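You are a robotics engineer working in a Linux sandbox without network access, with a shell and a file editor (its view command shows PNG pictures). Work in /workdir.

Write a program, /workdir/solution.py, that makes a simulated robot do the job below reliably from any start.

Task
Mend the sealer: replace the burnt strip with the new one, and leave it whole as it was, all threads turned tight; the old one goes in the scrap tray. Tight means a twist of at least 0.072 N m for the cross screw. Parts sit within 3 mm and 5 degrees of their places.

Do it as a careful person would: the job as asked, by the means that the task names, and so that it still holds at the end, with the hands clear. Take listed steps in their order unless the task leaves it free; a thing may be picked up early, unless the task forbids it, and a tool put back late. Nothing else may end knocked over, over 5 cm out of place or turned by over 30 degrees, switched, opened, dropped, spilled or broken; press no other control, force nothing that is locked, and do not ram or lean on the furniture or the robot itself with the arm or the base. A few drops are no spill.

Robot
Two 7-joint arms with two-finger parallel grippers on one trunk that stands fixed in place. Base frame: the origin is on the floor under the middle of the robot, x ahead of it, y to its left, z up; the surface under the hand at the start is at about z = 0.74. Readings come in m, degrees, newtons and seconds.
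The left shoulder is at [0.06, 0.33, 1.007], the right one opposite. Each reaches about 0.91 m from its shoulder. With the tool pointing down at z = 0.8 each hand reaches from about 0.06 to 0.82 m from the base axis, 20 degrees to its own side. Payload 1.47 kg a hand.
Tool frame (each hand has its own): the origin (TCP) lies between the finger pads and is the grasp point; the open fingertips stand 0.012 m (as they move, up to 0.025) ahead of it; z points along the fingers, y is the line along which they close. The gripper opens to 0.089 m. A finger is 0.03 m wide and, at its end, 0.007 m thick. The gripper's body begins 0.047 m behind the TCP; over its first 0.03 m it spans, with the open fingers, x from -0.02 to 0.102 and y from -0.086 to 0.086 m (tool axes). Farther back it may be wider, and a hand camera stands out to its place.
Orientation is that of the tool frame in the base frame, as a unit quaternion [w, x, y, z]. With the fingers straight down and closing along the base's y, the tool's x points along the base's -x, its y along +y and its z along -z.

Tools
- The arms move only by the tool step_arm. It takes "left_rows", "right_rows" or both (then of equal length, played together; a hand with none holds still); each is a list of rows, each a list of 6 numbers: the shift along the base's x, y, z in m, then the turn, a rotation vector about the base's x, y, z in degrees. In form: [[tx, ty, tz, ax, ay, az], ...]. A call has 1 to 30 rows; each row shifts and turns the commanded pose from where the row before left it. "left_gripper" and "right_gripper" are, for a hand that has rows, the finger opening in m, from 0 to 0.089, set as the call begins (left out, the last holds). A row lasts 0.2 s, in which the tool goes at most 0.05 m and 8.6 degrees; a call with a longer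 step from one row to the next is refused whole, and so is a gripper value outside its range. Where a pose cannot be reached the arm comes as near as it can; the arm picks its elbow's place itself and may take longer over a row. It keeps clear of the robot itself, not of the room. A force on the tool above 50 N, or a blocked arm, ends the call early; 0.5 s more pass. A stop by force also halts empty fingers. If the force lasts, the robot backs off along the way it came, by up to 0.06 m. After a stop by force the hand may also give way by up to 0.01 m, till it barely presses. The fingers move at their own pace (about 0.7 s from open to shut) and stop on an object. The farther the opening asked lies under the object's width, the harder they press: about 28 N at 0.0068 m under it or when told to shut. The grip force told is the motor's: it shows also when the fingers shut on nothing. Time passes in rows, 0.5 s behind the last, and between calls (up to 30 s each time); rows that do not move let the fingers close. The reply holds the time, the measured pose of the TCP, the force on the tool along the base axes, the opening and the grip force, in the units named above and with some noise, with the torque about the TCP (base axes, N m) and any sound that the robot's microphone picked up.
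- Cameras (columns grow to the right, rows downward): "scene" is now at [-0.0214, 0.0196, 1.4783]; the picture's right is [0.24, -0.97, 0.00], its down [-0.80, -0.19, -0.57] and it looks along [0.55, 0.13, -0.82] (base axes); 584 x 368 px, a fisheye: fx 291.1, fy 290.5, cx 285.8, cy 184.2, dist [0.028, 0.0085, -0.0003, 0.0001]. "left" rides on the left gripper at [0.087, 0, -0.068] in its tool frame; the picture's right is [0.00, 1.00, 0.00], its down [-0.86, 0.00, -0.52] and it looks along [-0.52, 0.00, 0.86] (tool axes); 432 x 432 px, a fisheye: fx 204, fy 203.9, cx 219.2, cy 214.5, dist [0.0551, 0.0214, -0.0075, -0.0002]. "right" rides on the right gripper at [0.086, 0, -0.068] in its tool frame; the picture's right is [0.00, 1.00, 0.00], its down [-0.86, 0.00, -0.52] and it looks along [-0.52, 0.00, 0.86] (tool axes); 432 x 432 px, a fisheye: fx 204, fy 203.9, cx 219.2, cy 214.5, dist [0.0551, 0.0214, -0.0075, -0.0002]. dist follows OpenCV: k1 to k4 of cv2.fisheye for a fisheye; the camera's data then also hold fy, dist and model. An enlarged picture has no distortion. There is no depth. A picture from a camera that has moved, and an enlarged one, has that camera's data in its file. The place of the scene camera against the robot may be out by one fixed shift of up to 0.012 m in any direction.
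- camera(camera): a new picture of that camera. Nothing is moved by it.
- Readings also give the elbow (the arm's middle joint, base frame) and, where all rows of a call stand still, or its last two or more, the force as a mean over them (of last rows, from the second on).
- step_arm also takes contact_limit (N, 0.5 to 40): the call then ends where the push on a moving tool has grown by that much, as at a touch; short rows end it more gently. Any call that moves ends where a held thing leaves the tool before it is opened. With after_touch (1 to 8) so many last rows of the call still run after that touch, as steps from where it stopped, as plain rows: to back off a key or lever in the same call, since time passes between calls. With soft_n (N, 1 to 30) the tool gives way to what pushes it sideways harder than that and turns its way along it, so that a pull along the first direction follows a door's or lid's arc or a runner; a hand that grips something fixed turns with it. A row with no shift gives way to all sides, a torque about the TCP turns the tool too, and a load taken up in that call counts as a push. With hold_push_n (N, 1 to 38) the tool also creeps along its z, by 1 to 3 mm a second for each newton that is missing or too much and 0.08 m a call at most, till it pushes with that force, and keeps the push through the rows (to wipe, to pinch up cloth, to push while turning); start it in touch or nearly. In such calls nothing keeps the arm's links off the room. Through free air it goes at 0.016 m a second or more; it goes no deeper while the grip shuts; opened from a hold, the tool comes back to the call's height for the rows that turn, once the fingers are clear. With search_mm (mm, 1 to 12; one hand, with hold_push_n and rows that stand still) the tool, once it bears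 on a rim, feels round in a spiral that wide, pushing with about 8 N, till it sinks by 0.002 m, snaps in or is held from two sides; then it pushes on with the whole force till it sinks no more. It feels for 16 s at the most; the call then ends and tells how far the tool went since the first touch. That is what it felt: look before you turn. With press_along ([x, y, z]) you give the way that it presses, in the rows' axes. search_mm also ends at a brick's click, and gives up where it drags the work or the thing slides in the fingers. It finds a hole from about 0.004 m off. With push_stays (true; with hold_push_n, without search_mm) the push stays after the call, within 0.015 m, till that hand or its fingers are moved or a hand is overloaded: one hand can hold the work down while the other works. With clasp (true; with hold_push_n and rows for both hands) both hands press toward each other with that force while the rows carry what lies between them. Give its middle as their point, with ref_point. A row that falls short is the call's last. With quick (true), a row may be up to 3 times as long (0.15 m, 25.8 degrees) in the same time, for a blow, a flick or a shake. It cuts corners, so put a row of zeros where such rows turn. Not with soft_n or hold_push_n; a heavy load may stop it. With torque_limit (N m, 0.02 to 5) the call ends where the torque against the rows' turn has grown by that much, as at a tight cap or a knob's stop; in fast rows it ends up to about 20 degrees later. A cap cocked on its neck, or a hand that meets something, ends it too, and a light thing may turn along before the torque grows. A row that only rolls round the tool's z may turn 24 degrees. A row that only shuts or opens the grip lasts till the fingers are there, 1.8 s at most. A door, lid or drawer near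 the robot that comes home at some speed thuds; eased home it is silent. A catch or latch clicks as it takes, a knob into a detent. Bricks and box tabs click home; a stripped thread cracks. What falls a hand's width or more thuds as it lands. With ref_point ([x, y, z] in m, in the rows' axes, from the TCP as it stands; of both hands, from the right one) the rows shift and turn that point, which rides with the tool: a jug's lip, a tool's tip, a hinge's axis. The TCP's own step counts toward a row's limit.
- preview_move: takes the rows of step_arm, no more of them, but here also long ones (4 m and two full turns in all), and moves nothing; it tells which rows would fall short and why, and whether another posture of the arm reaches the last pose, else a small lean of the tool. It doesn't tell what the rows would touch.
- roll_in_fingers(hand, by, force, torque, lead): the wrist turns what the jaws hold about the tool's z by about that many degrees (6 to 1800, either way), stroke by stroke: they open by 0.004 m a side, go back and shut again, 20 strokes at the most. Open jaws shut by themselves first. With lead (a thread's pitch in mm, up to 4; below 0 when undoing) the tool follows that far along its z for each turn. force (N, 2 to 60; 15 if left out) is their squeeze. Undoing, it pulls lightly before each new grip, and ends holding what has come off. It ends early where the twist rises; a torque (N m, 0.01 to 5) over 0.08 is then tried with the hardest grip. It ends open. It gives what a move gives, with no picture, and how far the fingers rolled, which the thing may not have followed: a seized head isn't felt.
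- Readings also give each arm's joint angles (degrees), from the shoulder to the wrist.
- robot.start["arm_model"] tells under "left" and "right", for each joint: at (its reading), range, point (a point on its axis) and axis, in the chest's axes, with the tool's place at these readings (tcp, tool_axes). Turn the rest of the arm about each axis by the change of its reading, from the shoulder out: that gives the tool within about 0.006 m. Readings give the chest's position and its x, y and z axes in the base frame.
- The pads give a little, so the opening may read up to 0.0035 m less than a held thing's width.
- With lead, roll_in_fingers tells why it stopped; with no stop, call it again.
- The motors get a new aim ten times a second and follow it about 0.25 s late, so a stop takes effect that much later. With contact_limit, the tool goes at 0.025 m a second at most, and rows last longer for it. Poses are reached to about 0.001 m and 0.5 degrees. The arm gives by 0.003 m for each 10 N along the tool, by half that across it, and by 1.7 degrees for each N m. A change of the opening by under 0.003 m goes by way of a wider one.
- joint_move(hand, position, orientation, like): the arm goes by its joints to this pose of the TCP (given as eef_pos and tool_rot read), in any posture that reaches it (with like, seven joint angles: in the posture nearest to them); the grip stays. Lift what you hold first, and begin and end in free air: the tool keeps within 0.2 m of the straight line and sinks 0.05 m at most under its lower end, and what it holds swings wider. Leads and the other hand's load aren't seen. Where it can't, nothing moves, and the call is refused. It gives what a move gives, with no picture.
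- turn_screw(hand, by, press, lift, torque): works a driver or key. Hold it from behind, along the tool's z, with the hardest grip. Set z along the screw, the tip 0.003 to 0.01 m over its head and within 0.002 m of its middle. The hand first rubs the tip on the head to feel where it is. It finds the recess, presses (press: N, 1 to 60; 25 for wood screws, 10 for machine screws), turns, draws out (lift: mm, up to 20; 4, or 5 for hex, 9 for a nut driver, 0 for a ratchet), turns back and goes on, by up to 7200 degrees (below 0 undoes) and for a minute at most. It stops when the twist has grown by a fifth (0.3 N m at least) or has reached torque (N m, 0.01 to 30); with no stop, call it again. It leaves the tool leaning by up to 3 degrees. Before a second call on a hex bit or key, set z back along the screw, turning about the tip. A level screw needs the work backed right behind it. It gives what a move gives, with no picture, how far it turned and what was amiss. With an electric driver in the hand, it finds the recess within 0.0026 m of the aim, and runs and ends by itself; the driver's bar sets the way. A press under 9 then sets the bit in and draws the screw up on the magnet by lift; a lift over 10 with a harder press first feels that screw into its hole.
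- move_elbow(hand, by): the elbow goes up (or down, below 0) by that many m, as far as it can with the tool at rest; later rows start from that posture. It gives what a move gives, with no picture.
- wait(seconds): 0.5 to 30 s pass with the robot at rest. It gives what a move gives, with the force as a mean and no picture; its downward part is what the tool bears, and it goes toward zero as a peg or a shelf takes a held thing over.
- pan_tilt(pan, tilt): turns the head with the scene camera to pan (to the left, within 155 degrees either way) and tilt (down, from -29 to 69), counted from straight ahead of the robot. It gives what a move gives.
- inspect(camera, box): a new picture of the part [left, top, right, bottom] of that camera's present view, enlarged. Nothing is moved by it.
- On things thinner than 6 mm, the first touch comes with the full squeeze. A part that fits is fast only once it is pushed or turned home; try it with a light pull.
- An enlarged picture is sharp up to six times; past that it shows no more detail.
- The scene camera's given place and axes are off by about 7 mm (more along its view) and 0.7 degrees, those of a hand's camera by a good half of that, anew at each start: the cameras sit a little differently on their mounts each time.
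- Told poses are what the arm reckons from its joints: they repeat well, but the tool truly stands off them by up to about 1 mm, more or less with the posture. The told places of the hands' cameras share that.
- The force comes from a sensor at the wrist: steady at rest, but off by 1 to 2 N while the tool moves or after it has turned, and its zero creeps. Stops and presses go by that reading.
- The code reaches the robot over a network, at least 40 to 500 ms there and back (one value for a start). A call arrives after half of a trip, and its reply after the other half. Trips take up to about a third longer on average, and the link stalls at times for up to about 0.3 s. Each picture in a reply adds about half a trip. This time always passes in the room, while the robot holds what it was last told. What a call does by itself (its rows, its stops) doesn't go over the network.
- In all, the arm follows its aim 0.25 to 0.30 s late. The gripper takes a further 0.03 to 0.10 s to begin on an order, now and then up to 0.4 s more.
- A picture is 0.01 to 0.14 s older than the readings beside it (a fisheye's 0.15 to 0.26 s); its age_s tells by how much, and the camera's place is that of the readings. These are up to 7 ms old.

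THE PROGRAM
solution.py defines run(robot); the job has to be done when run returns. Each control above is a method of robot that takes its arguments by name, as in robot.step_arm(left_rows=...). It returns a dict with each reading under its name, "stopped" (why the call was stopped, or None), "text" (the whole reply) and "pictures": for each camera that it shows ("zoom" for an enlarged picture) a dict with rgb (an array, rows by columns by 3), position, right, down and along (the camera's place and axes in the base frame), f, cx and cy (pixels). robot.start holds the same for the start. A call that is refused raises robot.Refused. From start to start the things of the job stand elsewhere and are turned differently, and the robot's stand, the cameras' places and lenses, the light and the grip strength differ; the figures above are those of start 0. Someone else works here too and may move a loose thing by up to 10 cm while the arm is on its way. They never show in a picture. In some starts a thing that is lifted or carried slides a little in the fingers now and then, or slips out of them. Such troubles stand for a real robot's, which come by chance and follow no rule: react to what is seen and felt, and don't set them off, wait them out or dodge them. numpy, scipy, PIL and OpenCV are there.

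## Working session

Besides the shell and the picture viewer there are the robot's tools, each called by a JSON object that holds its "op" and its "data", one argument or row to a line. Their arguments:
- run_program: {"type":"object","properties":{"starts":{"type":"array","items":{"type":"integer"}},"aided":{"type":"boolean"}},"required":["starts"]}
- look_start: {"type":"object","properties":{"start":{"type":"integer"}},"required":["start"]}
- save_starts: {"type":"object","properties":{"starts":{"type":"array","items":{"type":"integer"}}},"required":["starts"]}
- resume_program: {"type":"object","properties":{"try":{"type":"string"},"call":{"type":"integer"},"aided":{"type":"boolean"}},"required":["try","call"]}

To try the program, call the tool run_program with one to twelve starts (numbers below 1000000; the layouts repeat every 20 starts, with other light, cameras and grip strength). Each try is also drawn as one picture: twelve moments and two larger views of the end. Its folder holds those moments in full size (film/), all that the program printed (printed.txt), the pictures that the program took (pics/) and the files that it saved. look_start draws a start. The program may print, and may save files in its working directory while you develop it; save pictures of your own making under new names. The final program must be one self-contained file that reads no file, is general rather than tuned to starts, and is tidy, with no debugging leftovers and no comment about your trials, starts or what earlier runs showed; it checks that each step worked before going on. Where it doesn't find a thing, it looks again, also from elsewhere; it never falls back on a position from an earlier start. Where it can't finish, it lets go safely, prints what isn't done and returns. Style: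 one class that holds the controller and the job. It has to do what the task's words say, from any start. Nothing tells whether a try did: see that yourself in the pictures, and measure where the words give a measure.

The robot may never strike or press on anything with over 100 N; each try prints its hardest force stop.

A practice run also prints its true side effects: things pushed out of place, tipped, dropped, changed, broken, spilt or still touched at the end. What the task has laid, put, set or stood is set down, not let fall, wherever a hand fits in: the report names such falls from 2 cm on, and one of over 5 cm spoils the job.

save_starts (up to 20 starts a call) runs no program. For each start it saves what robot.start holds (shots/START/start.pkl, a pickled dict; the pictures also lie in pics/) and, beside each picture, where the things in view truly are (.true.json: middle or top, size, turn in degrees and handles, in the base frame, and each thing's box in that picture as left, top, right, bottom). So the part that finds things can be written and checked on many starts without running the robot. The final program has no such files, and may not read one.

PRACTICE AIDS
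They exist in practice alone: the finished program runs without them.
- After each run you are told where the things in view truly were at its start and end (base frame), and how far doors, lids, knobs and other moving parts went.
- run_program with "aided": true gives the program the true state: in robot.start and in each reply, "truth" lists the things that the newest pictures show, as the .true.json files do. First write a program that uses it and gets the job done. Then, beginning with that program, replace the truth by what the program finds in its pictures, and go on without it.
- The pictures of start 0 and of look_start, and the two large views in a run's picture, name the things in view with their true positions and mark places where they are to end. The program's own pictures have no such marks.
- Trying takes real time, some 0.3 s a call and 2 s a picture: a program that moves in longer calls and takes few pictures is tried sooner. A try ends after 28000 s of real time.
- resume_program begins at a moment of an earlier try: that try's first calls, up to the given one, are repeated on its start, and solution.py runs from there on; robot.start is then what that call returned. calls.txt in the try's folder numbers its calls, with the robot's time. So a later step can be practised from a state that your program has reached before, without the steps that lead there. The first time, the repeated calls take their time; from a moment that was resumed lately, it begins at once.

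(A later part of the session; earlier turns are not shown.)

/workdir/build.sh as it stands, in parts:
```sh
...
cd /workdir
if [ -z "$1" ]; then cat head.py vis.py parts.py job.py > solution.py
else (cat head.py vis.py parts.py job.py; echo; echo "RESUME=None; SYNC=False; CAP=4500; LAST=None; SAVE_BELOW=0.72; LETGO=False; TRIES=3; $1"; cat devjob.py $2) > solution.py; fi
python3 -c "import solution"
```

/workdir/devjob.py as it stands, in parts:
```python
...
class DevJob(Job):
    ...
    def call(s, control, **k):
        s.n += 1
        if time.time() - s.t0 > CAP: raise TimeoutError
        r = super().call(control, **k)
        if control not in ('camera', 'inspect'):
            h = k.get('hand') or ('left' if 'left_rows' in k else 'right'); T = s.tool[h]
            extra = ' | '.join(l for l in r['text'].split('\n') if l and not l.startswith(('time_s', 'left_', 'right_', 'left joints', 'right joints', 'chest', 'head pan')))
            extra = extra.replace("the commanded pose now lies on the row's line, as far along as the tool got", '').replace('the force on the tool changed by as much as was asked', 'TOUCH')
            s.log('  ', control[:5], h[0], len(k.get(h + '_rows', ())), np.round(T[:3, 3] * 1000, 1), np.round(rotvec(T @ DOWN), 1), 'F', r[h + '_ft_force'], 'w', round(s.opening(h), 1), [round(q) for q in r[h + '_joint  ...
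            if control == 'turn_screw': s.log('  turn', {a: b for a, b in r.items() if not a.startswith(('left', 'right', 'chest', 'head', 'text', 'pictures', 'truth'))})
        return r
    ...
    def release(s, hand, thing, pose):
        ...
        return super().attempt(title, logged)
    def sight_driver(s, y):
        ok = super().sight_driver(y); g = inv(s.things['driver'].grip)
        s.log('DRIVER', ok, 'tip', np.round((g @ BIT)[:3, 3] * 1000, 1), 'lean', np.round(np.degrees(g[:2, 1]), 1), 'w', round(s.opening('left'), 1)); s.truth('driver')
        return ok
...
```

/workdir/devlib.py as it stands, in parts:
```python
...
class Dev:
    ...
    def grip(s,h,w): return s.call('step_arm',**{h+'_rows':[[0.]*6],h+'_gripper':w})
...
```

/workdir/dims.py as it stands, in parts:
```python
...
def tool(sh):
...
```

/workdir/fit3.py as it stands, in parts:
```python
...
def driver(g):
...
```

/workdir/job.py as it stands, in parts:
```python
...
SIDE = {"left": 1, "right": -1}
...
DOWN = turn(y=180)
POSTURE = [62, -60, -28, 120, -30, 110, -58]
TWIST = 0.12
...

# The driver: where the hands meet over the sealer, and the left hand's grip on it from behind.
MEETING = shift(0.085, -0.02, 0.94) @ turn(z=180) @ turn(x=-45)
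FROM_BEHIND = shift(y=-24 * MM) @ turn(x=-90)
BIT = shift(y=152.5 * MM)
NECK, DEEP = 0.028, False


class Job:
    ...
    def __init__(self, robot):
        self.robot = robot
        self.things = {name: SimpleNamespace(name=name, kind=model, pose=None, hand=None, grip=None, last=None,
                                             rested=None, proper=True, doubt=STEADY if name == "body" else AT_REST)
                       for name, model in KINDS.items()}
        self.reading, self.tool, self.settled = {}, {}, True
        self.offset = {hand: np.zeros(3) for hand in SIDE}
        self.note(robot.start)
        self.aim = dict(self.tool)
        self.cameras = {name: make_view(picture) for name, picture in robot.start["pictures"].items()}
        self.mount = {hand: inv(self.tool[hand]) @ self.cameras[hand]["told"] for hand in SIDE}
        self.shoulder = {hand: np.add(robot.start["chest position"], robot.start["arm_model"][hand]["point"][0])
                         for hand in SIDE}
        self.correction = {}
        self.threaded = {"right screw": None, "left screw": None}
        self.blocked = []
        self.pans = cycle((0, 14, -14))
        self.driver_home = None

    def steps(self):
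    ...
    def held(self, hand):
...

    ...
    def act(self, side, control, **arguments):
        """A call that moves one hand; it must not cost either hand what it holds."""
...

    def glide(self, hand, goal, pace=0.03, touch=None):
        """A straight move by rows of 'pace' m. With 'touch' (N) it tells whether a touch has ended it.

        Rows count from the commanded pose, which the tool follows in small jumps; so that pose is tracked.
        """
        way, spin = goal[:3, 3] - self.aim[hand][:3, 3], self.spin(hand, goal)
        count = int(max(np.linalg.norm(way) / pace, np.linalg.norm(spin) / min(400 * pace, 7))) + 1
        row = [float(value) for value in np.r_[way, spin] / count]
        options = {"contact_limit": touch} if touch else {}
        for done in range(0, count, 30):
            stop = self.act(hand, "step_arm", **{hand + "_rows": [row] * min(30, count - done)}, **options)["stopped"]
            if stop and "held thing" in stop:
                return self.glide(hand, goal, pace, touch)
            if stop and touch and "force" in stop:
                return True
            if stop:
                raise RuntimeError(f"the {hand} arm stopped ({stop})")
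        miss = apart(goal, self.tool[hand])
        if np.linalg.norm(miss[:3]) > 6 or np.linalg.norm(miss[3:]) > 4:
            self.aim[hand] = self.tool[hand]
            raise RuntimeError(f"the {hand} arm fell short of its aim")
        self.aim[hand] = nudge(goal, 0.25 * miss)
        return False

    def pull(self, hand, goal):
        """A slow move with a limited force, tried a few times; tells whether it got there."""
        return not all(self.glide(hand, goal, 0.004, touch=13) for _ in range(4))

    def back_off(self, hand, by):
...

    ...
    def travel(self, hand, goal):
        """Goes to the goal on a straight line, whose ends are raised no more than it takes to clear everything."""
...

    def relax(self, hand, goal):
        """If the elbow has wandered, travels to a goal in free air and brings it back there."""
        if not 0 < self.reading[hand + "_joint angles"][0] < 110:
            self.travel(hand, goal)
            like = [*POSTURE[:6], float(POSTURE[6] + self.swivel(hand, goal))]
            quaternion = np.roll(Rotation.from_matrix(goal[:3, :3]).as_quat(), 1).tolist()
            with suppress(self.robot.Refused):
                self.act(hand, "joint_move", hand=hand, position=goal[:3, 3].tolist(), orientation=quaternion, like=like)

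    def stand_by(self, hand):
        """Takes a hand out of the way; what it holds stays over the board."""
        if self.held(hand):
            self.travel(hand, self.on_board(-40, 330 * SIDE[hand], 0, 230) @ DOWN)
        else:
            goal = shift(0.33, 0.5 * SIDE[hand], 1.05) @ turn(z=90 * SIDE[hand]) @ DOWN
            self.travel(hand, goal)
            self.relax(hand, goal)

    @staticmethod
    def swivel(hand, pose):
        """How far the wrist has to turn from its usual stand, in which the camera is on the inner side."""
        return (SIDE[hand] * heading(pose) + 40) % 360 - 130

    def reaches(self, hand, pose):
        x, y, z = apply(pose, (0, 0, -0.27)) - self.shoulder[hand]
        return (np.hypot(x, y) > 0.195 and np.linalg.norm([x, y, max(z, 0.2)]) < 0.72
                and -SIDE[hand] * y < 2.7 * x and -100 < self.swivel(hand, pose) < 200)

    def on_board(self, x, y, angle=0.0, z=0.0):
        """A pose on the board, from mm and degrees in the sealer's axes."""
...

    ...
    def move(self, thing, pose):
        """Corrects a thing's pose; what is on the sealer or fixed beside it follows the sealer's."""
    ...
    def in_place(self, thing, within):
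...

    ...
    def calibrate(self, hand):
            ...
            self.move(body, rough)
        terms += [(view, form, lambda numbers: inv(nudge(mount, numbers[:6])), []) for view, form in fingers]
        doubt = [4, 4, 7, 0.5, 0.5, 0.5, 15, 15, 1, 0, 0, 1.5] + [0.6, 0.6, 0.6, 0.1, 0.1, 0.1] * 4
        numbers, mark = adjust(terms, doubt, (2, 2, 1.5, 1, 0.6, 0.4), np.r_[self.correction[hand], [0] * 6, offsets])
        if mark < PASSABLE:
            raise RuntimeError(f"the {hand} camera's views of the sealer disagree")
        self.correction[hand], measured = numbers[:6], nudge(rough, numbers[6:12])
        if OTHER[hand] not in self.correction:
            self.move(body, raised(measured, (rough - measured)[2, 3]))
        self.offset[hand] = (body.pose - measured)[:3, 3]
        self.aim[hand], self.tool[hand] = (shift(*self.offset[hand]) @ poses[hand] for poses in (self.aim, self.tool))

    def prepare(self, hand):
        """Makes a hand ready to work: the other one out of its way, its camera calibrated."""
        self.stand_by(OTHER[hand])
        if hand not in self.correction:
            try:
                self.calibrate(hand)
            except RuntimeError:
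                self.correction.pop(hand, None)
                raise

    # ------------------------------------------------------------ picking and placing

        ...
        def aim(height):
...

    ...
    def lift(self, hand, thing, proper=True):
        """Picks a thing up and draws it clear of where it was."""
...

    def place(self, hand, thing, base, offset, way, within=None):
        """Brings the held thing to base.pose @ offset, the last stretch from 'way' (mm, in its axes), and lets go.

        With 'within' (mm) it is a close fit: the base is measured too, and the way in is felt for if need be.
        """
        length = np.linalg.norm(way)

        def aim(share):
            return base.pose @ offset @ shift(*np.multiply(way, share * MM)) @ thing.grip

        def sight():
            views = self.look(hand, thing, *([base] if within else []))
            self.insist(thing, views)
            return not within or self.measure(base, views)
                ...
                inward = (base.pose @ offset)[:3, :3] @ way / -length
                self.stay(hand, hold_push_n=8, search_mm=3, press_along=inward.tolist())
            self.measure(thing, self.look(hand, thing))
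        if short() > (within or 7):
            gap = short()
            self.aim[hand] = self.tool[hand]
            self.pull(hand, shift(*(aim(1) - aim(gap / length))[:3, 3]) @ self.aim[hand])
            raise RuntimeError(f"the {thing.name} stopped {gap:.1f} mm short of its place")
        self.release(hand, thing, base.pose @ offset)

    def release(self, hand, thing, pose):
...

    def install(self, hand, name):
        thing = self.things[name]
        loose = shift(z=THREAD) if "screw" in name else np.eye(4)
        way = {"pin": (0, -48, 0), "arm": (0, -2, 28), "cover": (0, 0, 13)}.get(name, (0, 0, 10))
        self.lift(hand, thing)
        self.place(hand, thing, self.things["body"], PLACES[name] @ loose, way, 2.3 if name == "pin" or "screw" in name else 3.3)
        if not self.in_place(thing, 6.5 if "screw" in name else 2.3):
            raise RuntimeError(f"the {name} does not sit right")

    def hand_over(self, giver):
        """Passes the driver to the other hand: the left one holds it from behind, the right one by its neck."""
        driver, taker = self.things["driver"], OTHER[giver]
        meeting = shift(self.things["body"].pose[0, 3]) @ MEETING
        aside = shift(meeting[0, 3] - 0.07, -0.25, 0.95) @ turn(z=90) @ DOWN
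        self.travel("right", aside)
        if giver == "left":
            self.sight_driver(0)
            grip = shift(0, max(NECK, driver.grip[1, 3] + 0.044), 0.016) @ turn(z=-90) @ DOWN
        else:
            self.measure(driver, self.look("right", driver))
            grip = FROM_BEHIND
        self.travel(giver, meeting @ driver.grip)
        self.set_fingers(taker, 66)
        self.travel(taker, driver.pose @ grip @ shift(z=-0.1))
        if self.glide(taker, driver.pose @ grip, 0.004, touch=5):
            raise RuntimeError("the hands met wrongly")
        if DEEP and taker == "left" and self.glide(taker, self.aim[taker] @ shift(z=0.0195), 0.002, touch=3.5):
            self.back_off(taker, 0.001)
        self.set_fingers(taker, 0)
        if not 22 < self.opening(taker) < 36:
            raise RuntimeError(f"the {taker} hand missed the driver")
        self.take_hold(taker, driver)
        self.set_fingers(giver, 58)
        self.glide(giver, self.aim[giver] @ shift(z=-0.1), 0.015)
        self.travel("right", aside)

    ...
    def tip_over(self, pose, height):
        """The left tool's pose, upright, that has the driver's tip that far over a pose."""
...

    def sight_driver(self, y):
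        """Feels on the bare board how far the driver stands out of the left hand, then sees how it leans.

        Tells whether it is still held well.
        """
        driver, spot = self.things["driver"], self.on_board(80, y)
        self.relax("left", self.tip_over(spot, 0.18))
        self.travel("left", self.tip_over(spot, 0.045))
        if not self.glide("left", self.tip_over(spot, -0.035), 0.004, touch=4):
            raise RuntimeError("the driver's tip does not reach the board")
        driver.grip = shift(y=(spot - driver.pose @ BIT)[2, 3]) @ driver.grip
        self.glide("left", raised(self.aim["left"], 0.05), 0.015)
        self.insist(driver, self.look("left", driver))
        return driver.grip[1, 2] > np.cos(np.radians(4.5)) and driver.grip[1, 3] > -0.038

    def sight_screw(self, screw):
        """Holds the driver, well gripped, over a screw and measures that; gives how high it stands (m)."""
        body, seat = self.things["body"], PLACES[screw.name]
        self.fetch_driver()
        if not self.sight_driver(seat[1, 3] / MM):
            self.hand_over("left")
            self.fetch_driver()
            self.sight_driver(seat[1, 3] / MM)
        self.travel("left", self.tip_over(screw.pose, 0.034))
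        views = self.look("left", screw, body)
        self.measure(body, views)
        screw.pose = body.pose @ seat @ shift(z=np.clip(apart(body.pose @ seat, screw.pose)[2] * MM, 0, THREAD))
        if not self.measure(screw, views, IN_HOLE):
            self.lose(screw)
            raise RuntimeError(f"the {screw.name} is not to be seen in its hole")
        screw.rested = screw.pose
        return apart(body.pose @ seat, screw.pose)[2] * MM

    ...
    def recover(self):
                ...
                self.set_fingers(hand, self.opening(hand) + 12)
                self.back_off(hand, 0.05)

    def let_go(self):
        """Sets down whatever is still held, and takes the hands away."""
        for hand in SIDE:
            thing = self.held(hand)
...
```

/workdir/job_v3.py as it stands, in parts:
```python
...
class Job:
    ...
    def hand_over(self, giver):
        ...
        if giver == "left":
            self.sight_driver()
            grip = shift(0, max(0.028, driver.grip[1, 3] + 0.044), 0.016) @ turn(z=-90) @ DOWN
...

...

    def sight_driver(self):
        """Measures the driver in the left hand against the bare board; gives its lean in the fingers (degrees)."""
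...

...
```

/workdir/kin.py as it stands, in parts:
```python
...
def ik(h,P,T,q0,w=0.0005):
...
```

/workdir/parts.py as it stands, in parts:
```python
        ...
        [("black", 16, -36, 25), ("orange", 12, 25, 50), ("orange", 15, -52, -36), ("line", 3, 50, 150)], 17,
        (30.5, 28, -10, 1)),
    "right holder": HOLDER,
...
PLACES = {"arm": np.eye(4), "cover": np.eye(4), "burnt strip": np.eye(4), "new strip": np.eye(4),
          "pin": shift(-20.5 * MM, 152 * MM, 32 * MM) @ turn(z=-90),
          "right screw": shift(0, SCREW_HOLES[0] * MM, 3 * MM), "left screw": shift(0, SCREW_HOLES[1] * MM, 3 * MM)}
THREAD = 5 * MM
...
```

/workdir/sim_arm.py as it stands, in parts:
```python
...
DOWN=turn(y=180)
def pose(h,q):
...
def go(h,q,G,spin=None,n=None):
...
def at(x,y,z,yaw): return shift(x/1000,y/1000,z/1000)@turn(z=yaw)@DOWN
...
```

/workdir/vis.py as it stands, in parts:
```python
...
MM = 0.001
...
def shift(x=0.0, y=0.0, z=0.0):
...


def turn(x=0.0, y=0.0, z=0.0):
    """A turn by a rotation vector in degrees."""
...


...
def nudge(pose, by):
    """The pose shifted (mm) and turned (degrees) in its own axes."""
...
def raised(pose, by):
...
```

```bash
cd /workdir && cat > /tmp/k2.py <<'EOF'
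exec(open('/workdir/sim_arm.py').read().split("if __name__")[0])
LAY=[(402,-20),(402,130),(452,80),(502,-20)]
def chain(h,q,wps,label):
    lo=np.array(q,float); hi=lo.copy(); out=[]
    for w in wps:
        q,Q=go(h,q,w) if not isinstance(w,tuple) else go(h,q,*w); lo=np.minimum(lo,Q.min(0)); hi=np.maximum(hi,Q.max(0)); out.append(f'{q[0]:.0f},{q[1]:.0f}')
    print(label,' '.join(out),'| j1',lo[0].round(),hi[0].round(),'j3',lo[2].round(),hi[2].round(),'j7',lo[6].round(),hi[6].round())
for like in ([62,-60,-28,120,-30,110,-58],[20,-30,-20,120,-10,80,-80],[0,-20,0,120,0,80,-90]):
  print(like)
  for bx,by in LAY:
    B=lambda x,y,z,yaw: at(bx+x,by+y,814+z,yaw)
    def rest(h,T):
        return kin.ik(h,T[:3,3],T[:3,:3],like)[0]
    SR=at(330,-500,1050,-90); SL=at(330,500,1050,90)
    chain('right',rest('right',SR),[B(0,-118,80,-90),B(-60,-260,0,-90),B(0,123,80,-90),B(-60,-305,0,-90),B(0,12,80,-90),B(92,12,0,-90),B(0,0,80,-90),B(78,-335,0,-90),B(-155,0,-30,-90),B(0,0,80,-90),B(92,12,0,-90),B(-60,-305,0,-90),B(0,123,80,-90)],f' R {bx},{by}')
    chain('left',rest('left',SL),[B(0,-60,128,90),B(0,200,128,90),B(0,140,128,0),B(-20,140,128,180),B(-45,152,60,0),B(-20,275,-30,0),B(0,-20,100,90),B(-105,-20,-20,90),SL,B(-130,270,-20,90),B(-155,0,-20,90),SL],f' L {bx},{by}')
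    chain('left',rest('left',B(-40,120,280,90)),[B(80,-118,140,90),B(0,-118,200,90),B(80,118,140,90),B(0,118,200,90),B(-40,330,168,0),B(80,118,140,90),B(80,-118,140,90)],f' D {bx},{by}')
EOF
python3 /tmp/k2.py
```

```text
[62, -60, -28, 120, -30, 110, -58]
 R 402,-20 107,-33 74,-46 180,-36 64,-47 150,-20 169,-39 146,-18 99,-27 132,4 114,12 82,37 140,27 103,35 | j1 57.0 180.0 j3 -133.0 -47.0 j7 -111.0 -15.0
 L 402,-20 102,24 90,-35 116,-46 81,-21 53,-15 46,-5 60,10 67,12 33,-50 46,-33 82,5 44,-59 | j1 31.0 117.0 j3 -75.0 -9.0 j7 -112.0 330.0
 D 402,-20 67,36 77,23 68,4 72,-15 69,-57 84,5 75,40 | j1 67.0 84.0 j3 -56.0 -28.0 j7 -139.0 -43.0
 R 402,130 161,-18 149,17 83,55 160,18 193,-37 197,-52 190,-35 137,-17 199,-33 191,-35 198,-52 153,21 82,55 | j1 57.0 199.0 j3 -136.0 -45.0 j7 -83.0 4.0
 L 402,130 111,-18 71,-51 92,-64 108,-95 112,-124 80,-138 151,-113 134,-131 112,-108 214,-179 262,-177 144,-111 | j1 57.0 262.0 j3 -76.0 60.0 j7 -503.0 -35.0
 D 402,130 82,18 95,-3 82,-18 70,-37 65,-75 94,-31 157,-28 | j1 65.0 157.0 j3 -109.0 -35.0 j7 -151.0 -33.0
 R 452,80 148,-27 105,-24 205,-53 91,-24 182,-38 190,-54 180,-36 132,-28 185,-32 180,-35 190,-54 86,-18 80,51 | j1 57.0 205.0 j3 -133.0 -46.0 j7 -71.0 -2.0
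 L 452,80 152,-20 81,-34 102,-48 68,-21 39,-14 33,4 52,5 57,5 27,-46 36,-27 73,-4 38,-54 | j1 26.0 152.0 j3 -107.0 -13.0 j7 -127.0 320.0
 D 452,80 70,32 85,17 72,9 75,-20 69,-58 126,-16 177,-39 | j1 69.0 177.0 j3 -122.0 -40.0 j7 -151.0 -33.0
 R 502,-20 130,-39 98,-41 183,-51 90,-41 159,-42 171,-57 156,-41 118,-46 154,-36 156,-41 171,-57 90,-35 184,-49 | j1 57.0 184.0 j3 -122.0 -47.0 j7 -71.0 -6.0
 L 502,-20 182,-40 115,-13 131,-36 133,-68 133,-90 112,-98 167,-80 160,-90 88,-97 102,-114 158,-107 103,-105 | j1 57.0 182.0 j3 -122.0 -25.0 j7 -479.0 -27.0
 D 502,-20 17,111 46,74 22,97 26,94 -12,103 21,97 48,31 | j1 -12.0 63.0 j3 -32.0 11.0 j7 -161.0 -34.0
[20, -30, -20, 120, -10, 80, -80]
 R 402,-20 34,-9 24,-20 46,20 18,-21 40,5 36,25 40,4 16,6 46,1 38,4 34,25 13,-20 40,20 | j1 13.0 46.0 j3 -33.0 13.0 j7 -101.0 -31.0
 L 402,-20 40,14 26,-17 40,-11 60,-16 37,-14 29,-4 44,10 50,12 20,-42 33,-30 60,5 29,-48 | j1 14.0 60.0 j3 -42.0 11.0 j7 -320.0 -28.0
 D 402,-20 42,33 46,21 29,3 31,-12 35,-38 36,3 48,33 | j1 29.0 48.0 j3 -26.0 10.0 j7 -161.0 -34.0
 R 402,130 39,8 34,-7 54,47 30,-12 45,26 41,43 44,24 19,9 53,22 43,24 41,43 24,-12 51,48 | j1 14.0 54.0 j3 -33.0 17.0 j7 -101.0 -16.0
 L 402,130 35,-6 20,-25 40,-25 74,-48 35,-29 35,-6 41,-8 45,-7 19,-42 13,-37 60,-18 33,-50 | j1 13.0 74.0 j3 -54.0 2.0 j7 -316.0 -37.0
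 D 402,130 35,12 38,-2 24,-7 24,-25 30,-41 33,-7 45,12 | j1 24.0 45.0 j3 -44.0 5.0 j7 -177.0 -47.0
 R 452,80 38,8 32,-4 51,43 27,-7 44,24 40,43 43,22 18,15 52,18 43,22 39,43 23,-7 48,43 | j1 14.0 52.0 j3 -33.0 9.0 j7 -101.0 -27.0
 L 452,80 37,7 23,-13 35,-11 56,-18 31,-13 24,3 43,5 47,5 20,-42 28,-24 60,-4 30,-48 | j1 14.0 60.0 j3 -42.0 1.0 j7 -333.0 -42.0
 D 452,80 38,26 41,12 25,5 27,-12 29,-27 33,5 45,26 | j1 25.0 45.0 j3 -36.0 2.0 j7 -178.0 -46.0
 R 502,-20 36,7 28,-0 48,33 24,-1 42,19 36,39 42,18 14,22 50,10 41,18 36,39 20,-1 45,33 | j1 14.0 50.0 j3 -33.0 -0.0 j7 -101.0 -43.0
 L 502,-20 41,27 26,1 28,5 33,2 36,2 26,12 54,24 61,21 30,-48 56,-10 77,15 40,-56 | j1 14.0 77.0 j3 -46.0 2.0 j7 -155.0 316.0
 D 502,-20 42,101 47,74 24,97 28,94 -9,104 23,97 44,31 | j1 -9.0 47.0 j3 -10.0 1.0 j7 -164.0 -43.0
[0, -20, 0, 120, 0, 80, -90]
 R 402,-20 9,-10 2,-19 24,22 -4,-20 12,6 13,27 10,4 -13,6 15,2 7,4 10,28 -14,-21 14,26 | j1 -14.0 24.0 j3 -18.0 46.0 j7 -112.0 -25.0
 L 402,-20 17,16 0,-18 14,-12 34,-15 12,-15 2,-4 19,11 25,14 -4,-34 16,-30 30,6 3,-36 | j1 -9.0 34.0 j3 -26.0 37.0 j7 -327.0 -23.0
 D 402,-20 28,36 28,24 4,3 6,-14 13,-34 11,3 32,35 | j1 4.0 32.0 j3 -8.0 34.0 j7 -172.0 -28.0
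 R 402,130 13,9 8,-8 44,50 3,-13 25,30 26,47 23,28 -12,10 32,27 22,28 26,47 -5,-14 40,52 | j1 -12.0 44.0 j3 -18.0 49.0 j7 -112.0 -5.0
 L 402,130 9,-7 -4,-23 15,-22 -16,-29 17,-26 10,-4 19,-8 25,-8 1,-35 -2,-32 41,-17 15,-40 | j1 -16.0 41.0 j3 -34.0 28.0 j7 -190.0 -1.0
 D 402,130 12,13 13,-2 -1,-7 1,-25 7,-32 7,-7 21,12 | j1 -1.0 21.0 j3 -26.0 29.0 j7 -190.0 -48.0
 R 452,80 13,9 6,-4 39,45 1,-7 23,27 24,45 22,25 -9,15 29,21 21,25 24,46 -7,-7 35,47 | j1 -9.0 39.0 j3 -18.0 37.0 j7 -112.0 -17.0
 L 452,80 13,8 -3,-13 9,-10 -9,-15 13,-13 4,3 23,5 28,5 3,-36 11,-20 37,-4 12,-39 | j1 -9.0 37.0 j3 -32.0 27.0 j7 -184.0 11.0
 D 452,80 20,27 20,13 2,5 3,-13 4,-22 9,5 26,26 | j1 2.0 26.0 j3 -15.0 26.0 j7 -187.0 -43.0
 R 502,-20 10,7 1,-0 30,34 -3,-1 19,20 19,40 18,18 -9,22 23,11 17,18 19,40 -10,-1 25,35 | j1 -10.0 30.0 j3 -18.0 26.0 j7 -112.0 -36.0
 L 502,-20 23,29 -0,1 2,6 7,2 10,2 1,12 33,23 38,21 7,-37 25,-8 44,14 15,-40 | j1 -9.0 44.0 j3 -34.0 26.0 j7 -153.0 323.0
 D 502,-20 56,106 47,74 27,97 31,93 -6,104 26,97 39,31 | j1 -6.0 56.0 j3 -7.0 20.0 j7 -168.0 -44.0
```

```bash
cd /workdir && cat > /tmp/k2.py <<'EOF'
exec(open('/workdir/sim_arm.py').read().split("if __name__")[0])
LAY=[(402,-20),(402,130),(452,80),(502,-20)]
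def chain(h,q,wps,label):
    lo=np.array(q,float); hi=lo.copy(); out=[]
    for w in wps:
        q,Q=go(h,q,w) if not isinstance(w,tuple) else go(h,q,*w); lo=np.minimum(lo,Q.min(0)); hi=np.maximum(hi,Q.max(0)); out.append(f'{q[0]:.0f},{q[1]:.0f}')
    print(label,' '.join(out),'| lo',lo.round(),'hi',hi.round())
like=[20,-30,-20,120,-10,80,-75]
for bx,by in LAY:
    B=lambda x,y,z,yaw: at(bx+x,by+y,814+z,yaw)
    rest=lambda h,T: kin.ik(h,T[:3,3],T[:3,:3],like)[0]
    SR=at(330,-500,1050,-90); SL=at(330,500,1050,90)
    M=shift(bx/1000+.085,-.02,.94)@turn(z=180)@turn(x=-45)
    for flip in (0,180):
        L=M@shift(y=-.006)@turn(x=-90)@turn(z=flip)
        chain('left',rest('left',SL),[L@shift(z=-.12),L,B(80,-118,140,90),B(0,-118,200,90),B(80,0,140,90),L,L@shift(z=-.1),SL],f'L{flip} {bx},{by}')
    R=M@shift(0,.038,.016)@turn(z=-90)@DOWN; A=at(bx+15,-250,950,90)
    chain('right',rest('right',SR),[B(-141,-311,-33,-90),(A,(0,0,-180)),R,R@shift(z=-.1),A,(SR,(0,0,180))],f'R {bx},{by}')
EOF
python3 /tmp/k2.py
```

```text
L0 402,-20 99,-29 133,-29 208,-36 209,-24 194,-17 170,-8 162,4 122,34 | lo [  15.  -45. -161.   73.  -21.   25. -193.] hi [209.  38. -33. 140.  56.  84. -28.]
L180 402,-20 29,-5 35,7 50,33 55,21 46,16 36,7 32,-4 16,-41 | lo [  15.  -41.  -35.   73.  -22.   46. -100.] hi [ 55.  33.  -2. 131.  63.  87. -10.]
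R 402,-20 15,-36 -3,-20 7,4 1,-5 -4,-20 21,-43 | lo [  -4.  -50.  -37.  127.  -28.   34. -100.] hi [ 21.   4.  16. 181.  60.  86.  98.]
L0 402,130 99,-29 133,-29 171,-18 164,4 157,-0 165,-9 158,5 118,35 | lo [  15.  -45. -159.  104.  -21.   26. -193.] hi [171.  39. -33. 140.  56.  84. -42.]
L180 402,130 29,-5 35,7 42,12 45,-2 37,0 37,7 32,-4 17,-41 | lo [  15.  -41.  -35.  104.  -22.   46. -100.] hi [ 45.  13.  -3. 131.  63.  87. -10.]
R 402,130 39,-19 -5,-20 5,4 -1,-5 -6,-20 19,-42 | lo [  -6.  -50.  -36.  127.  -23.   26. -100.] hi [ 39.   4.  17. 174.  60.  85.  97.]
L0 452,80 117,-22 144,-32 197,-28 196,-13 186,-14 164,-19 154,-7 117,35 | lo [  15.  -42. -157.   84.  -21.   29. -189.] hi [197.  37. -33. 137.  51.  84. -42.]
L180 452,80 30,4 35,15 46,26 52,12 42,13 37,15 33,6 17,-41 | lo [  15.  -41.  -35.   85.  -22.   51. -100.] hi [ 52.  26.  -9. 131.  62.  86. -11.]
R 452,80 34,-15 7,-9 11,12 5,4 5,-9 23,-44 | lo [   5.  -45.  -39.  117.  -26.   26. -100.] hi [ 34.  12.   6. 169.  58.  87. 101.]
L0 502,-20 136,-26 154,-36 222,-71 228,-74 217,-88 210,-113 203,-104 150,-91 | lo [  15. -113. -180.  -90.  -21.   32. -175.] hi [228.  -8. -34. 134.  37. 175. -44.]
L180 502,-20 30,14 35,23 44,65 44,74 29,88 29,113 22,104 -50,91 | lo [ -50.  -40.  -34.  -84.  -21.   56. -100.] hi [ 44. 113.  21. 131.  62. 172.  30.]
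R 502,-20 31,-10 23,-0 19,20 14,13 21,-0 31,-49 | lo [  14.  -49.  -42.  105.  -30.   26. -100.] hi [ 31.  20.  -5. 163.  58.  90. 100.]
```

```bash
cd /workdir && python3 - <<'EOF'
import re
s=open('job.py').read()
def rep(a,b,n=1):
    global s
    assert s.count(a)==n,(s.count(a),a)
    s=s.replace(a,b)
rep('POSTURE = [62, -60, -28, 120, -30, 110, -58]','POSTURE = [20, -30, -20, 120, -10, 80, -70]')
rep('''FROM_BEHIND = shift(y=-24 * MM) @ turn(x=-90)
''','''FROM_BEHIND = shift(y=-24 * MM) @ turn(x=-90) @ turn(z=180)
''')
rep('NECK, DEEP = 0.028, False\n','')
rep('max(NECK, driver.grip[1, 3] + 0.044)','0.038')
rep('if DEEP and taker == "left" and self.glide(taker, self.aim[taker] @ shift(z=0.0195), 0.002, touch=3.5):','if taker == "left" and self.glide(taker, self.aim[taker] @ shift(z=0.0205), 0.002, touch=3.5):')
a=s.index('    def relax(self'); b=s.index('    @staticmethod\n    def swivel')
s=s[:a]+'''    def relax(self, hand, goal):
        """Travels to a goal in free air, and there brings the elbow back if it has wandered."""
        self.travel(hand, goal)
        if abs(self.reading[hand + "_joint angles"][0] - POSTURE[0]) > 22:
            like = [*POSTURE[:6], float(POSTURE[6] + self.swivel(hand, goal))]
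            quaternion = np.roll(Rotation.from_matrix(goal[:3, :3]).as_quat(), 1).tolist()
            with suppress(self.robot.Refused):
                self.act(hand, "joint_move", hand=hand, position=goal[:3, 3].tolist(), orientation=quaternion, like=like)

    def unwind(self, hand):
        """Relaxes an arm high over the board if its shoulder has turned far."""
        if abs(self.reading[hand + "_joint angles"][0] - 30) > 60:
            self.relax(hand, self.on_board(-40, 150 * SIDE[hand], 90 * SIDE[hand], 340) @ DOWN)

    def stand_by(self, hand):
        """Takes a hand out of the way; what it holds stays over the board."""
        if self.held(hand):
            self.travel(hand, self.on_board(-40, 335 * SIDE[hand], 25 * SIDE[hand], 215) @ DOWN)
        else:
            self.relax(hand, shift(0.33, 0.5 * SIDE[hand], 1.05) @ turn(z=90 * SIDE[hand]) @ DOWN)

'''+s[b:]
rep('''    def glide(self, hand, goal, pace=0.03, touch=None):''','''    def glide(self, hand, goal, pace=0.03, touch=None, exact=True):''')
rep('''                return self.glide(hand, goal, pace, touch)
''','''                return self.glide(hand, goal, pace, touch, exact)
''')
rep('''            self.aim[hand] = self.tool[hand]
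            raise RuntimeError(f"the {hand} arm fell short of its aim")
        self.aim[hand] = nudge(goal, 0.25 * miss)
        return False
''','''            self.aim[hand] = self.tool[hand]
            if exact:
                raise RuntimeError(f"the {hand} arm fell short of its aim")
        else:
            self.aim[hand] = nudge(goal, 0.25 * miss)
        return False
''')
rep('''self.glide(hand, goal, 0.004, touch=13) for _ in range(4))''','''self.glide(hand, goal, 0.004, touch=13, exact=False) for _ in range(3))''')
rep('''        driver, spot = self.things["driver"], self.on_board(80, y)
        self.relax("left", self.tip_over(spot, 0.18))
''','''        driver, spot = self.things["driver"], self.on_board(80, 10)
        self.unwind("left")
''')
rep('def sight_driver(self, y):','def sight_driver(self):')
rep('self.sight_driver(0)','self.sight_driver()')
rep('self.sight_driver(seat[1, 3] / MM)','self.sight_driver()',2)
rep('''            self.move(body, raised(measured, (rough - measured)[2, 3]))
        self.offset[hand] = (body.pose - measured)[:3, 3]
''','''            self.anchor = raised(measured, (rough - measured)[2, 3])
        self.offset[hand] = (self.anchor - measured)[:3, 3]
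''')
rep('''                self.correction.pop(hand, None)
                raise
''','''                self.correction.pop(hand, None)
                raise
        self.move(self.things["body"], self.anchor)
''')
rep('''        self.driver_home = None
''','''        self.anchor = self.driver_home = None
''')
rep('''    def place(self, hand, thing, base, offset, way, within=None):''','''    def place(self, hand, thing, base, offset, way, within=None, wall=(0, 0, 0)):''')
rep('''        With 'within' (mm) it is a close fit: the base is measured too, and the way in is felt for if need be.
''','''        With 'within' (mm) it is a close fit: the base is measured too, and the way in is felt for if need be.
        With 'wall' (mm) it is set down that far from a wall and then pushed against it.
''')
rep('''shift(*np.multiply(way, share * MM)) @ thing.grip''','''shift(*(np.multiply(way, share) - wall) * MM) @ thing.grip''')
rep('''        self.release(hand, thing, base.pose @ offset)
''','''        if any(wall) and not self.glide(hand, shift(*base.pose[:3, :3] @ wall * 2.2 * MM) @ self.aim[hand], 0.001, touch=5):
            raise RuntimeError(f"the {thing.name} has not met its stop")
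        self.release(hand, thing, base.pose @ offset)
''')
a=s.index('    def install(self'); b=s.index('    def hand_over(')
s=s[:a]+'''    def install(self, hand, name):
        thing, body = self.things[name], self.things["body"]
        way, short, off, wall = FITTING[name.split()[-1]]
        offset = PLACES[name] @ shift(z=THREAD * ("screw" in name))
        self.lift(hand, thing)
        self.place(hand, thing, body, offset, way, short, wall)
        if not self.in_place(thing, off):
            raise RuntimeError(f"the {name} does not sit right")
        thing.pose = body.pose @ offset

'''+s[b:]
rep('''# The driver: where''','''# How the parts go in (mm): the last stretch, how short of its end and how far off they may seem, and the way to a wall.
FITTING = {"strip": ((0, 0, 10), 3.3, 2.5, (0, 0, 0)), "cover": ((0, 0, 13), 3.3, 2.5, (0, 0, 0)),
           "screw": ((0, 0, 10), 2.3, 6.5, (0, 0, 0)), "arm": ((0, 0, 28), 3.3, 5.5, (0, 5, 0)),
           "pin": ((0, -48, 0), 2.0, 2.3, (0, 0, 0))}

# The driver: where''')
rep('''                self.back_off(hand, 0.05)
''','''                self.back_off(hand, 0.05)
        for hand in self.correction:
            if abs(self.reading[hand + "_joint angles"][0]) > 150:
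                self.unwind(hand)
''')
open('job.py','w').write(s)
s=open('parts.py').read()
rep('(30.5, 28, -10, 1)','(27, 38, -10, 1)')
open('parts.py','w').write(s)
s=open('devjob.py').read()
rep('''    def sight_driver(s, y):
        ok = super().sight_driver(y)''','''    def sight_driver(s):
        ok = super().sight_driver()''')
rep('''h = k.get('hand') or ('left' if 'left_rows' in k else 'right'); T''','''h = s.lasthand = k.get('hand') or ('left' if 'left_rows' in k else 'right' if 'right_rows' in k else getattr(s, 'lasthand', 'left')); T''')
rep('''        if control not in ('camera', 'inspect'):''','''        if control not in ('camera', 'inspect') and (control != 'wait' or r.get('sound')):''')
open('devjob.py','w').write(s)
EOF
grep -n "sound\|thud\|click" runs/031_start100/log.txt | head -5 | cut -c1-300; sed -n '/def hand_over/,/def fetch_driver/p' job.py
```

```text
1103:1268   3244    step_ l 13 [ 357.   126.5 1065.9] [ 0.5 -0.  89.6] F [-4.5, -2.2, 1.2] w 0.0  heard: thud | stopped in row 7 (left hand): the held thing left the tool; the commanded pose is now the measured one
    def hand_over(self, giver):
        """Passes the driver to the other hand: the left one holds it from behind, the right one by its neck."""
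        driver, taker = self.things["driver"], OTHER[giver]
        meeting = shift(self.things["body"].pose[0, 3]) @ MEETING
        aside = shift(meeting[0, 3] - 0.07, -0.25, 0.95) @ turn(z=90) @ DOWN
        self.travel("right", aside)
        if giver == "left":
            self.sight_driver()
            grip = shift(0, 0.038, 0.016) @ turn(z=-90) @ DOWN
        else:
            self.measure(driver, self.look("right", driver))
            grip = FROM_BEHIND
        self.travel(giver, meeting @ driver.grip)
        self.set_fingers(taker, 66)
        self.travel(taker, driver.pose @ grip @ shift(z=-0.1))
        if self.glide(taker, driver.pose @ grip, 0.004, touch=5):
            raise RuntimeError("the hands met wrongly")
        if taker == "left" and self.glide(taker, self.aim[taker] @ shift(z=0.0205), 0.002, touch=3.5):
            self.back_off(taker, 0.001)
        self.set_fingers(taker, 0)
        if not 22 < self.opening(taker) < 36:
            raise RuntimeError(f"the {taker} hand missed the driver")
        self.take_hold(taker, driver)
        self.set_fingers(giver, 58)
        self.glide(giver, self.aim[giver] @ shift(z=-0.1), 0.015)
        self.travel("right", aside)

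    def fetch_driver(self):
```

```bash
cd /workdir && ls && cat build.sh && cat plan_a.py && cat devjob.py && wc -l head.py vis.py parts.py job.py
```

```text
audit.py
build.sh
caltest.py
devjob.py
devlib.py
dims.py
dv.py
fit1.pkl
fit1.py
fit2.pkl
fit2.py
fit3.py
fit4.py
fm.py
head.py
hs.py
job.py
job_v1.py
job_v2.py
job_v3.py
js.py
kin.py
lg.py
mont.py
parts.py
parts_v1.py
pics
plan_a.py
run.sh
runs
sh.py
shots
sim_arm.py
solution.py
sp.py
start0
t0.py
t_cal.py
t_search.py
v
vis.py
vis_v1.py
#!/bin/bash
# ./build.sh            -> final program ; ./build.sh "RESUME=None; LAST=4" [plan.py] -> with dev hooks
cd /workdir
if [ -z "$1" ]; then cat head.py vis.py parts.py job.py > solution.py
else (cat head.py vis.py parts.py job.py; echo; echo "RESUME=None; SYNC=False; CAP=4500; LAST=None; SAVE_BELOW=0.72; LETGO=False; TRIES=3; $1"; cat devjob.py $2) > solution.py; fi
python3 -c "import solution"

def SETUP(j):
    global DEEP, NECK
    DEEP = bool(int(j.robot.start['pictures']['scene']['rgb'].astype(int).sum()) % 2)
    if DEEP: NECK = 0.038; KINDS['driver'].grip = (26, 38, -10, 1)
    j.log('DEEP', DEEP)
def PLAN(s, L):
    if not SHORT: return L
    def once():
        screw = s.things['right screw']; s.sight_screw(screw); s.drive(screw, -100, 0.4); s.sight_screw(screw); s.stand_by('left')
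    return L[:4] + [('once', once), ('tighten', lambda: s.tighten('right screw'))] + L[-4:]


# ================================================================ DEV HOOKS
import pickle, time, os, traceback
np.set_printoptions(precision=2, suppress=True, linewidth=200)
def overlay(view, form, seen, covers):
    im = np.ascontiguousarray(view['image'][:, :, ::-1]).astype(np.uint8)
    pts, px, n, sc, sl = expected_edges(view, form, seen, covers)
    if len(pts):
        off, cl = find_edges(view, px, n, np.maximum(np.maximum(0.4, 3 * sl) * sc, 1.9))
        for u, o, c, s in zip(px, off, cl, sc * sl):
            cv2.circle(im, tuple(int(round(v * 4)) for v in u), 4, (0, 255, 0) if c > .3 and abs(o) < 2 * np.hypot(.4, s) else (255, 0, 255), -1, cv2.LINE_AA, 2)
    return cv2.resize(im, (400, 400)), len(pts)
LASTMARK = [0]; _adjust = adjust
def adjust(*a, **k):
    r = _adjust(*a, **k); LASTMARK[0] = r[1]; return r
class DevJob(Job):
    def __init__(s, robot):
        s.f = open('log.txt', 'w', buffering=1); s.n = 0; s.t0 = time.time(); s.first = 0; s.nfit = 0
        os.makedirs('fits', exist_ok=True)
        if RESUME:
            s.robot = robot; d = pickle.load(open(RESUME, 'rb')); s.__dict__.update(d); s.pans = cycle((0, 14, -14))
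            for t in s.things.values(): t.kind = KINDS[t.name]
            for t in s.things.values(): t.doubt = STEADY if t.name == 'body' else AT_REST
            s.note(robot.start)
            if SYNC: s.call('wait', seconds=0.5); s.aim = dict(s.tool)
        else: super().__init__(robot)
    def log(s, *a): print(f"{s.n:4d} {s.reading.get('time_s', 0):6.0f}", *a, file=s.f)
    def call(s, control, **k):
        s.n += 1
        if time.time() - s.t0 > CAP: raise TimeoutError
        r = super().call(control, **k)
        if control not in ('camera', 'inspect') and (control != 'wait' or r.get('sound')):
            h = s.lasthand = k.get('hand') or ('left' if 'left_rows' in k else 'right' if 'right_rows' in k else getattr(s, 'lasthand', 'left')); T = s.tool[h]
            extra = ' | '.join(l for l in r['text'].split('\n') if l and not l.startswith(('time_s', 'left_', 'right_', 'left joints', 'right joints', 'chest', 'head pan')))
            extra = extra.replace("the commanded pose now lies on the row's line, as far along as the tool got", '').replace('the force on the tool changed by as much as was asked', 'TOUCH')
            s.log('  ', control[:5], h[0], len(k.get(h + '_rows', ())), np.round(T[:3, 3] * 1000, 1), np.round(rotvec(T @ DOWN), 1), 'F', r[h + '_ft_force'], 'w', round(s.opening(h), 1), [round(q) for q in r[h + '_joint angles']] if control != 'step_arm' or len(k[h + '_rows']) > 14 else '', extra[:400])
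            if control == 'turn_screw': s.log('  turn', {a: b for a, b in r.items() if not a.startswith(('left', 'right', 'chest', 'head', 'text', 'pictures', 'truth'))})
        return r
    def match(s, thing, views, doubt, span):
        pose, mark = super().match(thing, views, doubt, span); s.nfit += 1
        b = s.things['body'].pose
        s.log(f'fit{s.nfit}', thing.name, 'H' if thing.hand else '', f'{mark:.2f}', 'moved', apart(thing.pose, pose), 'at', apart(b, pose) if b is not None and thing.name != 'body' else apart(np.eye(4), pose))
        if (mark < SAVE_BELOW) and views:
            ims = [overlay(v, thing.kind.form, inv(v['pose']) @ pose, s.covers(v, thing)) for v in views]
            ims = [i for i, n in ims if n > 2][-5:] or [ims[0][0]]
            cv2.imwrite(f'fits/{s.nfit}.jpg', np.hstack(ims))
        pickle.dump(dict(name=thing.name, pose=thing.pose, result=pose, mark=mark, doubt=doubt, span=span, hand=thing.hand, tool=dict(s.tool), views=[{k: x for k, x in v.items() if k != 'image'} for v in views], things={n: t.pose for n, t in s.things.items() if t.pose is not None and t is not thing}), open(f'fits/{s.nfit}.pkl', 'wb'))
        return pose, mark
    def truth(s, name):
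        t = s.reading.get('truth') or []
        t = t.get('things', []) if isinstance(t, dict) else t
        key = {'cover': 'strip cover', 'arm': 'sealer arm', 'driver': 'screwdriver', 'body': 'sealer body', 'tray': 'scrap tray'}.get(name, name.split()[-1] if 'screw' in name else name)
        b = s.things['body'].pose
        for x in t:
            if key in x['name'] and (key != 'screw' or 'driver' not in x['name']) and 'centre' in x:
                s.log('  truth', x['name'], np.round((np.array(x['centre']) - b[:3, 3]) * 1000), 'yaw', x.get('yaw'), 'tilt', x.get('tilt'), 'z', np.round((np.array(x.get('foot_top_z', [0, 0])) - b[2, 3]) * 1000))
    def spot(s, thing, hand, point):
        r = super().spot(thing, hand, point)
        s.log('SPOT', thing.name, hand, r and apart(s.things['body'].pose, thing.pose), 'askew' * (thing.doubt is ASKEW)); s.truth(thing.name)
        return r
    def release(s, hand, thing, pose):
        try: super().release(hand, thing, pose)
        finally: s.log('RELEASED', thing.name, None if thing.pose is None else apart(pose, thing.pose)); s.truth(thing.name)
    def calibrate(s, hand):
        try: super().calibrate(hand)
        finally: s.log('CAL', hand, f'{LASTMARK[0]:.2f}', s.correction.get(hand), apart(np.eye(4), s.things['body'].pose))
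    def steps(s):
        L = PLAN(s, super().steps()); s.titles = [t for t, _ in L]
        return L[s.first:LAST]
    def attempt(s, title, step):
        if title in getattr(s, 'titles', ()):
            k = s.titles.index(title); s.log('STEP', k, title, f'real {time.time() - s.t0:.0f}')
            d = {a: b for a, b in s.__dict__.items() if a not in ('robot', 'f', 't0', 'pans')}; d['first'] = k
            d['things'] = {n: SimpleNamespace(**{**t.__dict__, 'kind': None}) for n, t in s.things.items()}
            if not os.path.exists(f'state{k}.pkl'): pickle.dump(d, open(f'state{k}.pkl', 'wb'))
        def logged():
            try: step()
            except (RuntimeError, s.robot.Refused) as e: s.log('TROUBLE', e); raise
        return super().attempt(title, logged)
    def sight_driver(s):
        ok = super().sight_driver(); g = inv(s.things['driver'].grip)
        s.log('DRIVER', ok, 'tip', np.round((g @ BIT)[:3, 3] * 1000, 1), 'lean', np.round(np.degrees(g[:2, 1]), 1), 'w', round(s.opening('left'), 1)); s.truth('driver')
        return ok
    def sight_screw(s, screw):
        h = super().sight_screw(screw); s.log('HEIGHT', screw.name, round(h * 1000, 1), 'threaded', s.threaded.get(screw.name)); s.truth(screw.name)
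        return h
    def let_go(s):
        if LETGO: super().let_go()
def run(robot):
    j = DevJob(robot); SETUP(j)
    try: j.run()
    except TimeoutError: j.log('CAPPED'); return
    except Exception: j.log(traceback.format_exc()); raise
    if LAST and LAST < len(j.titles): j.attempt(j.titles[LAST], lambda: None)
    j.log('END', f'real {time.time() - j.t0:.0f}')
def PLAN(s, L): return L
def SETUP(j): pass
   10 head.py
  439 vis.py
  128 parts.py
  906 job.py
 1483 total
```

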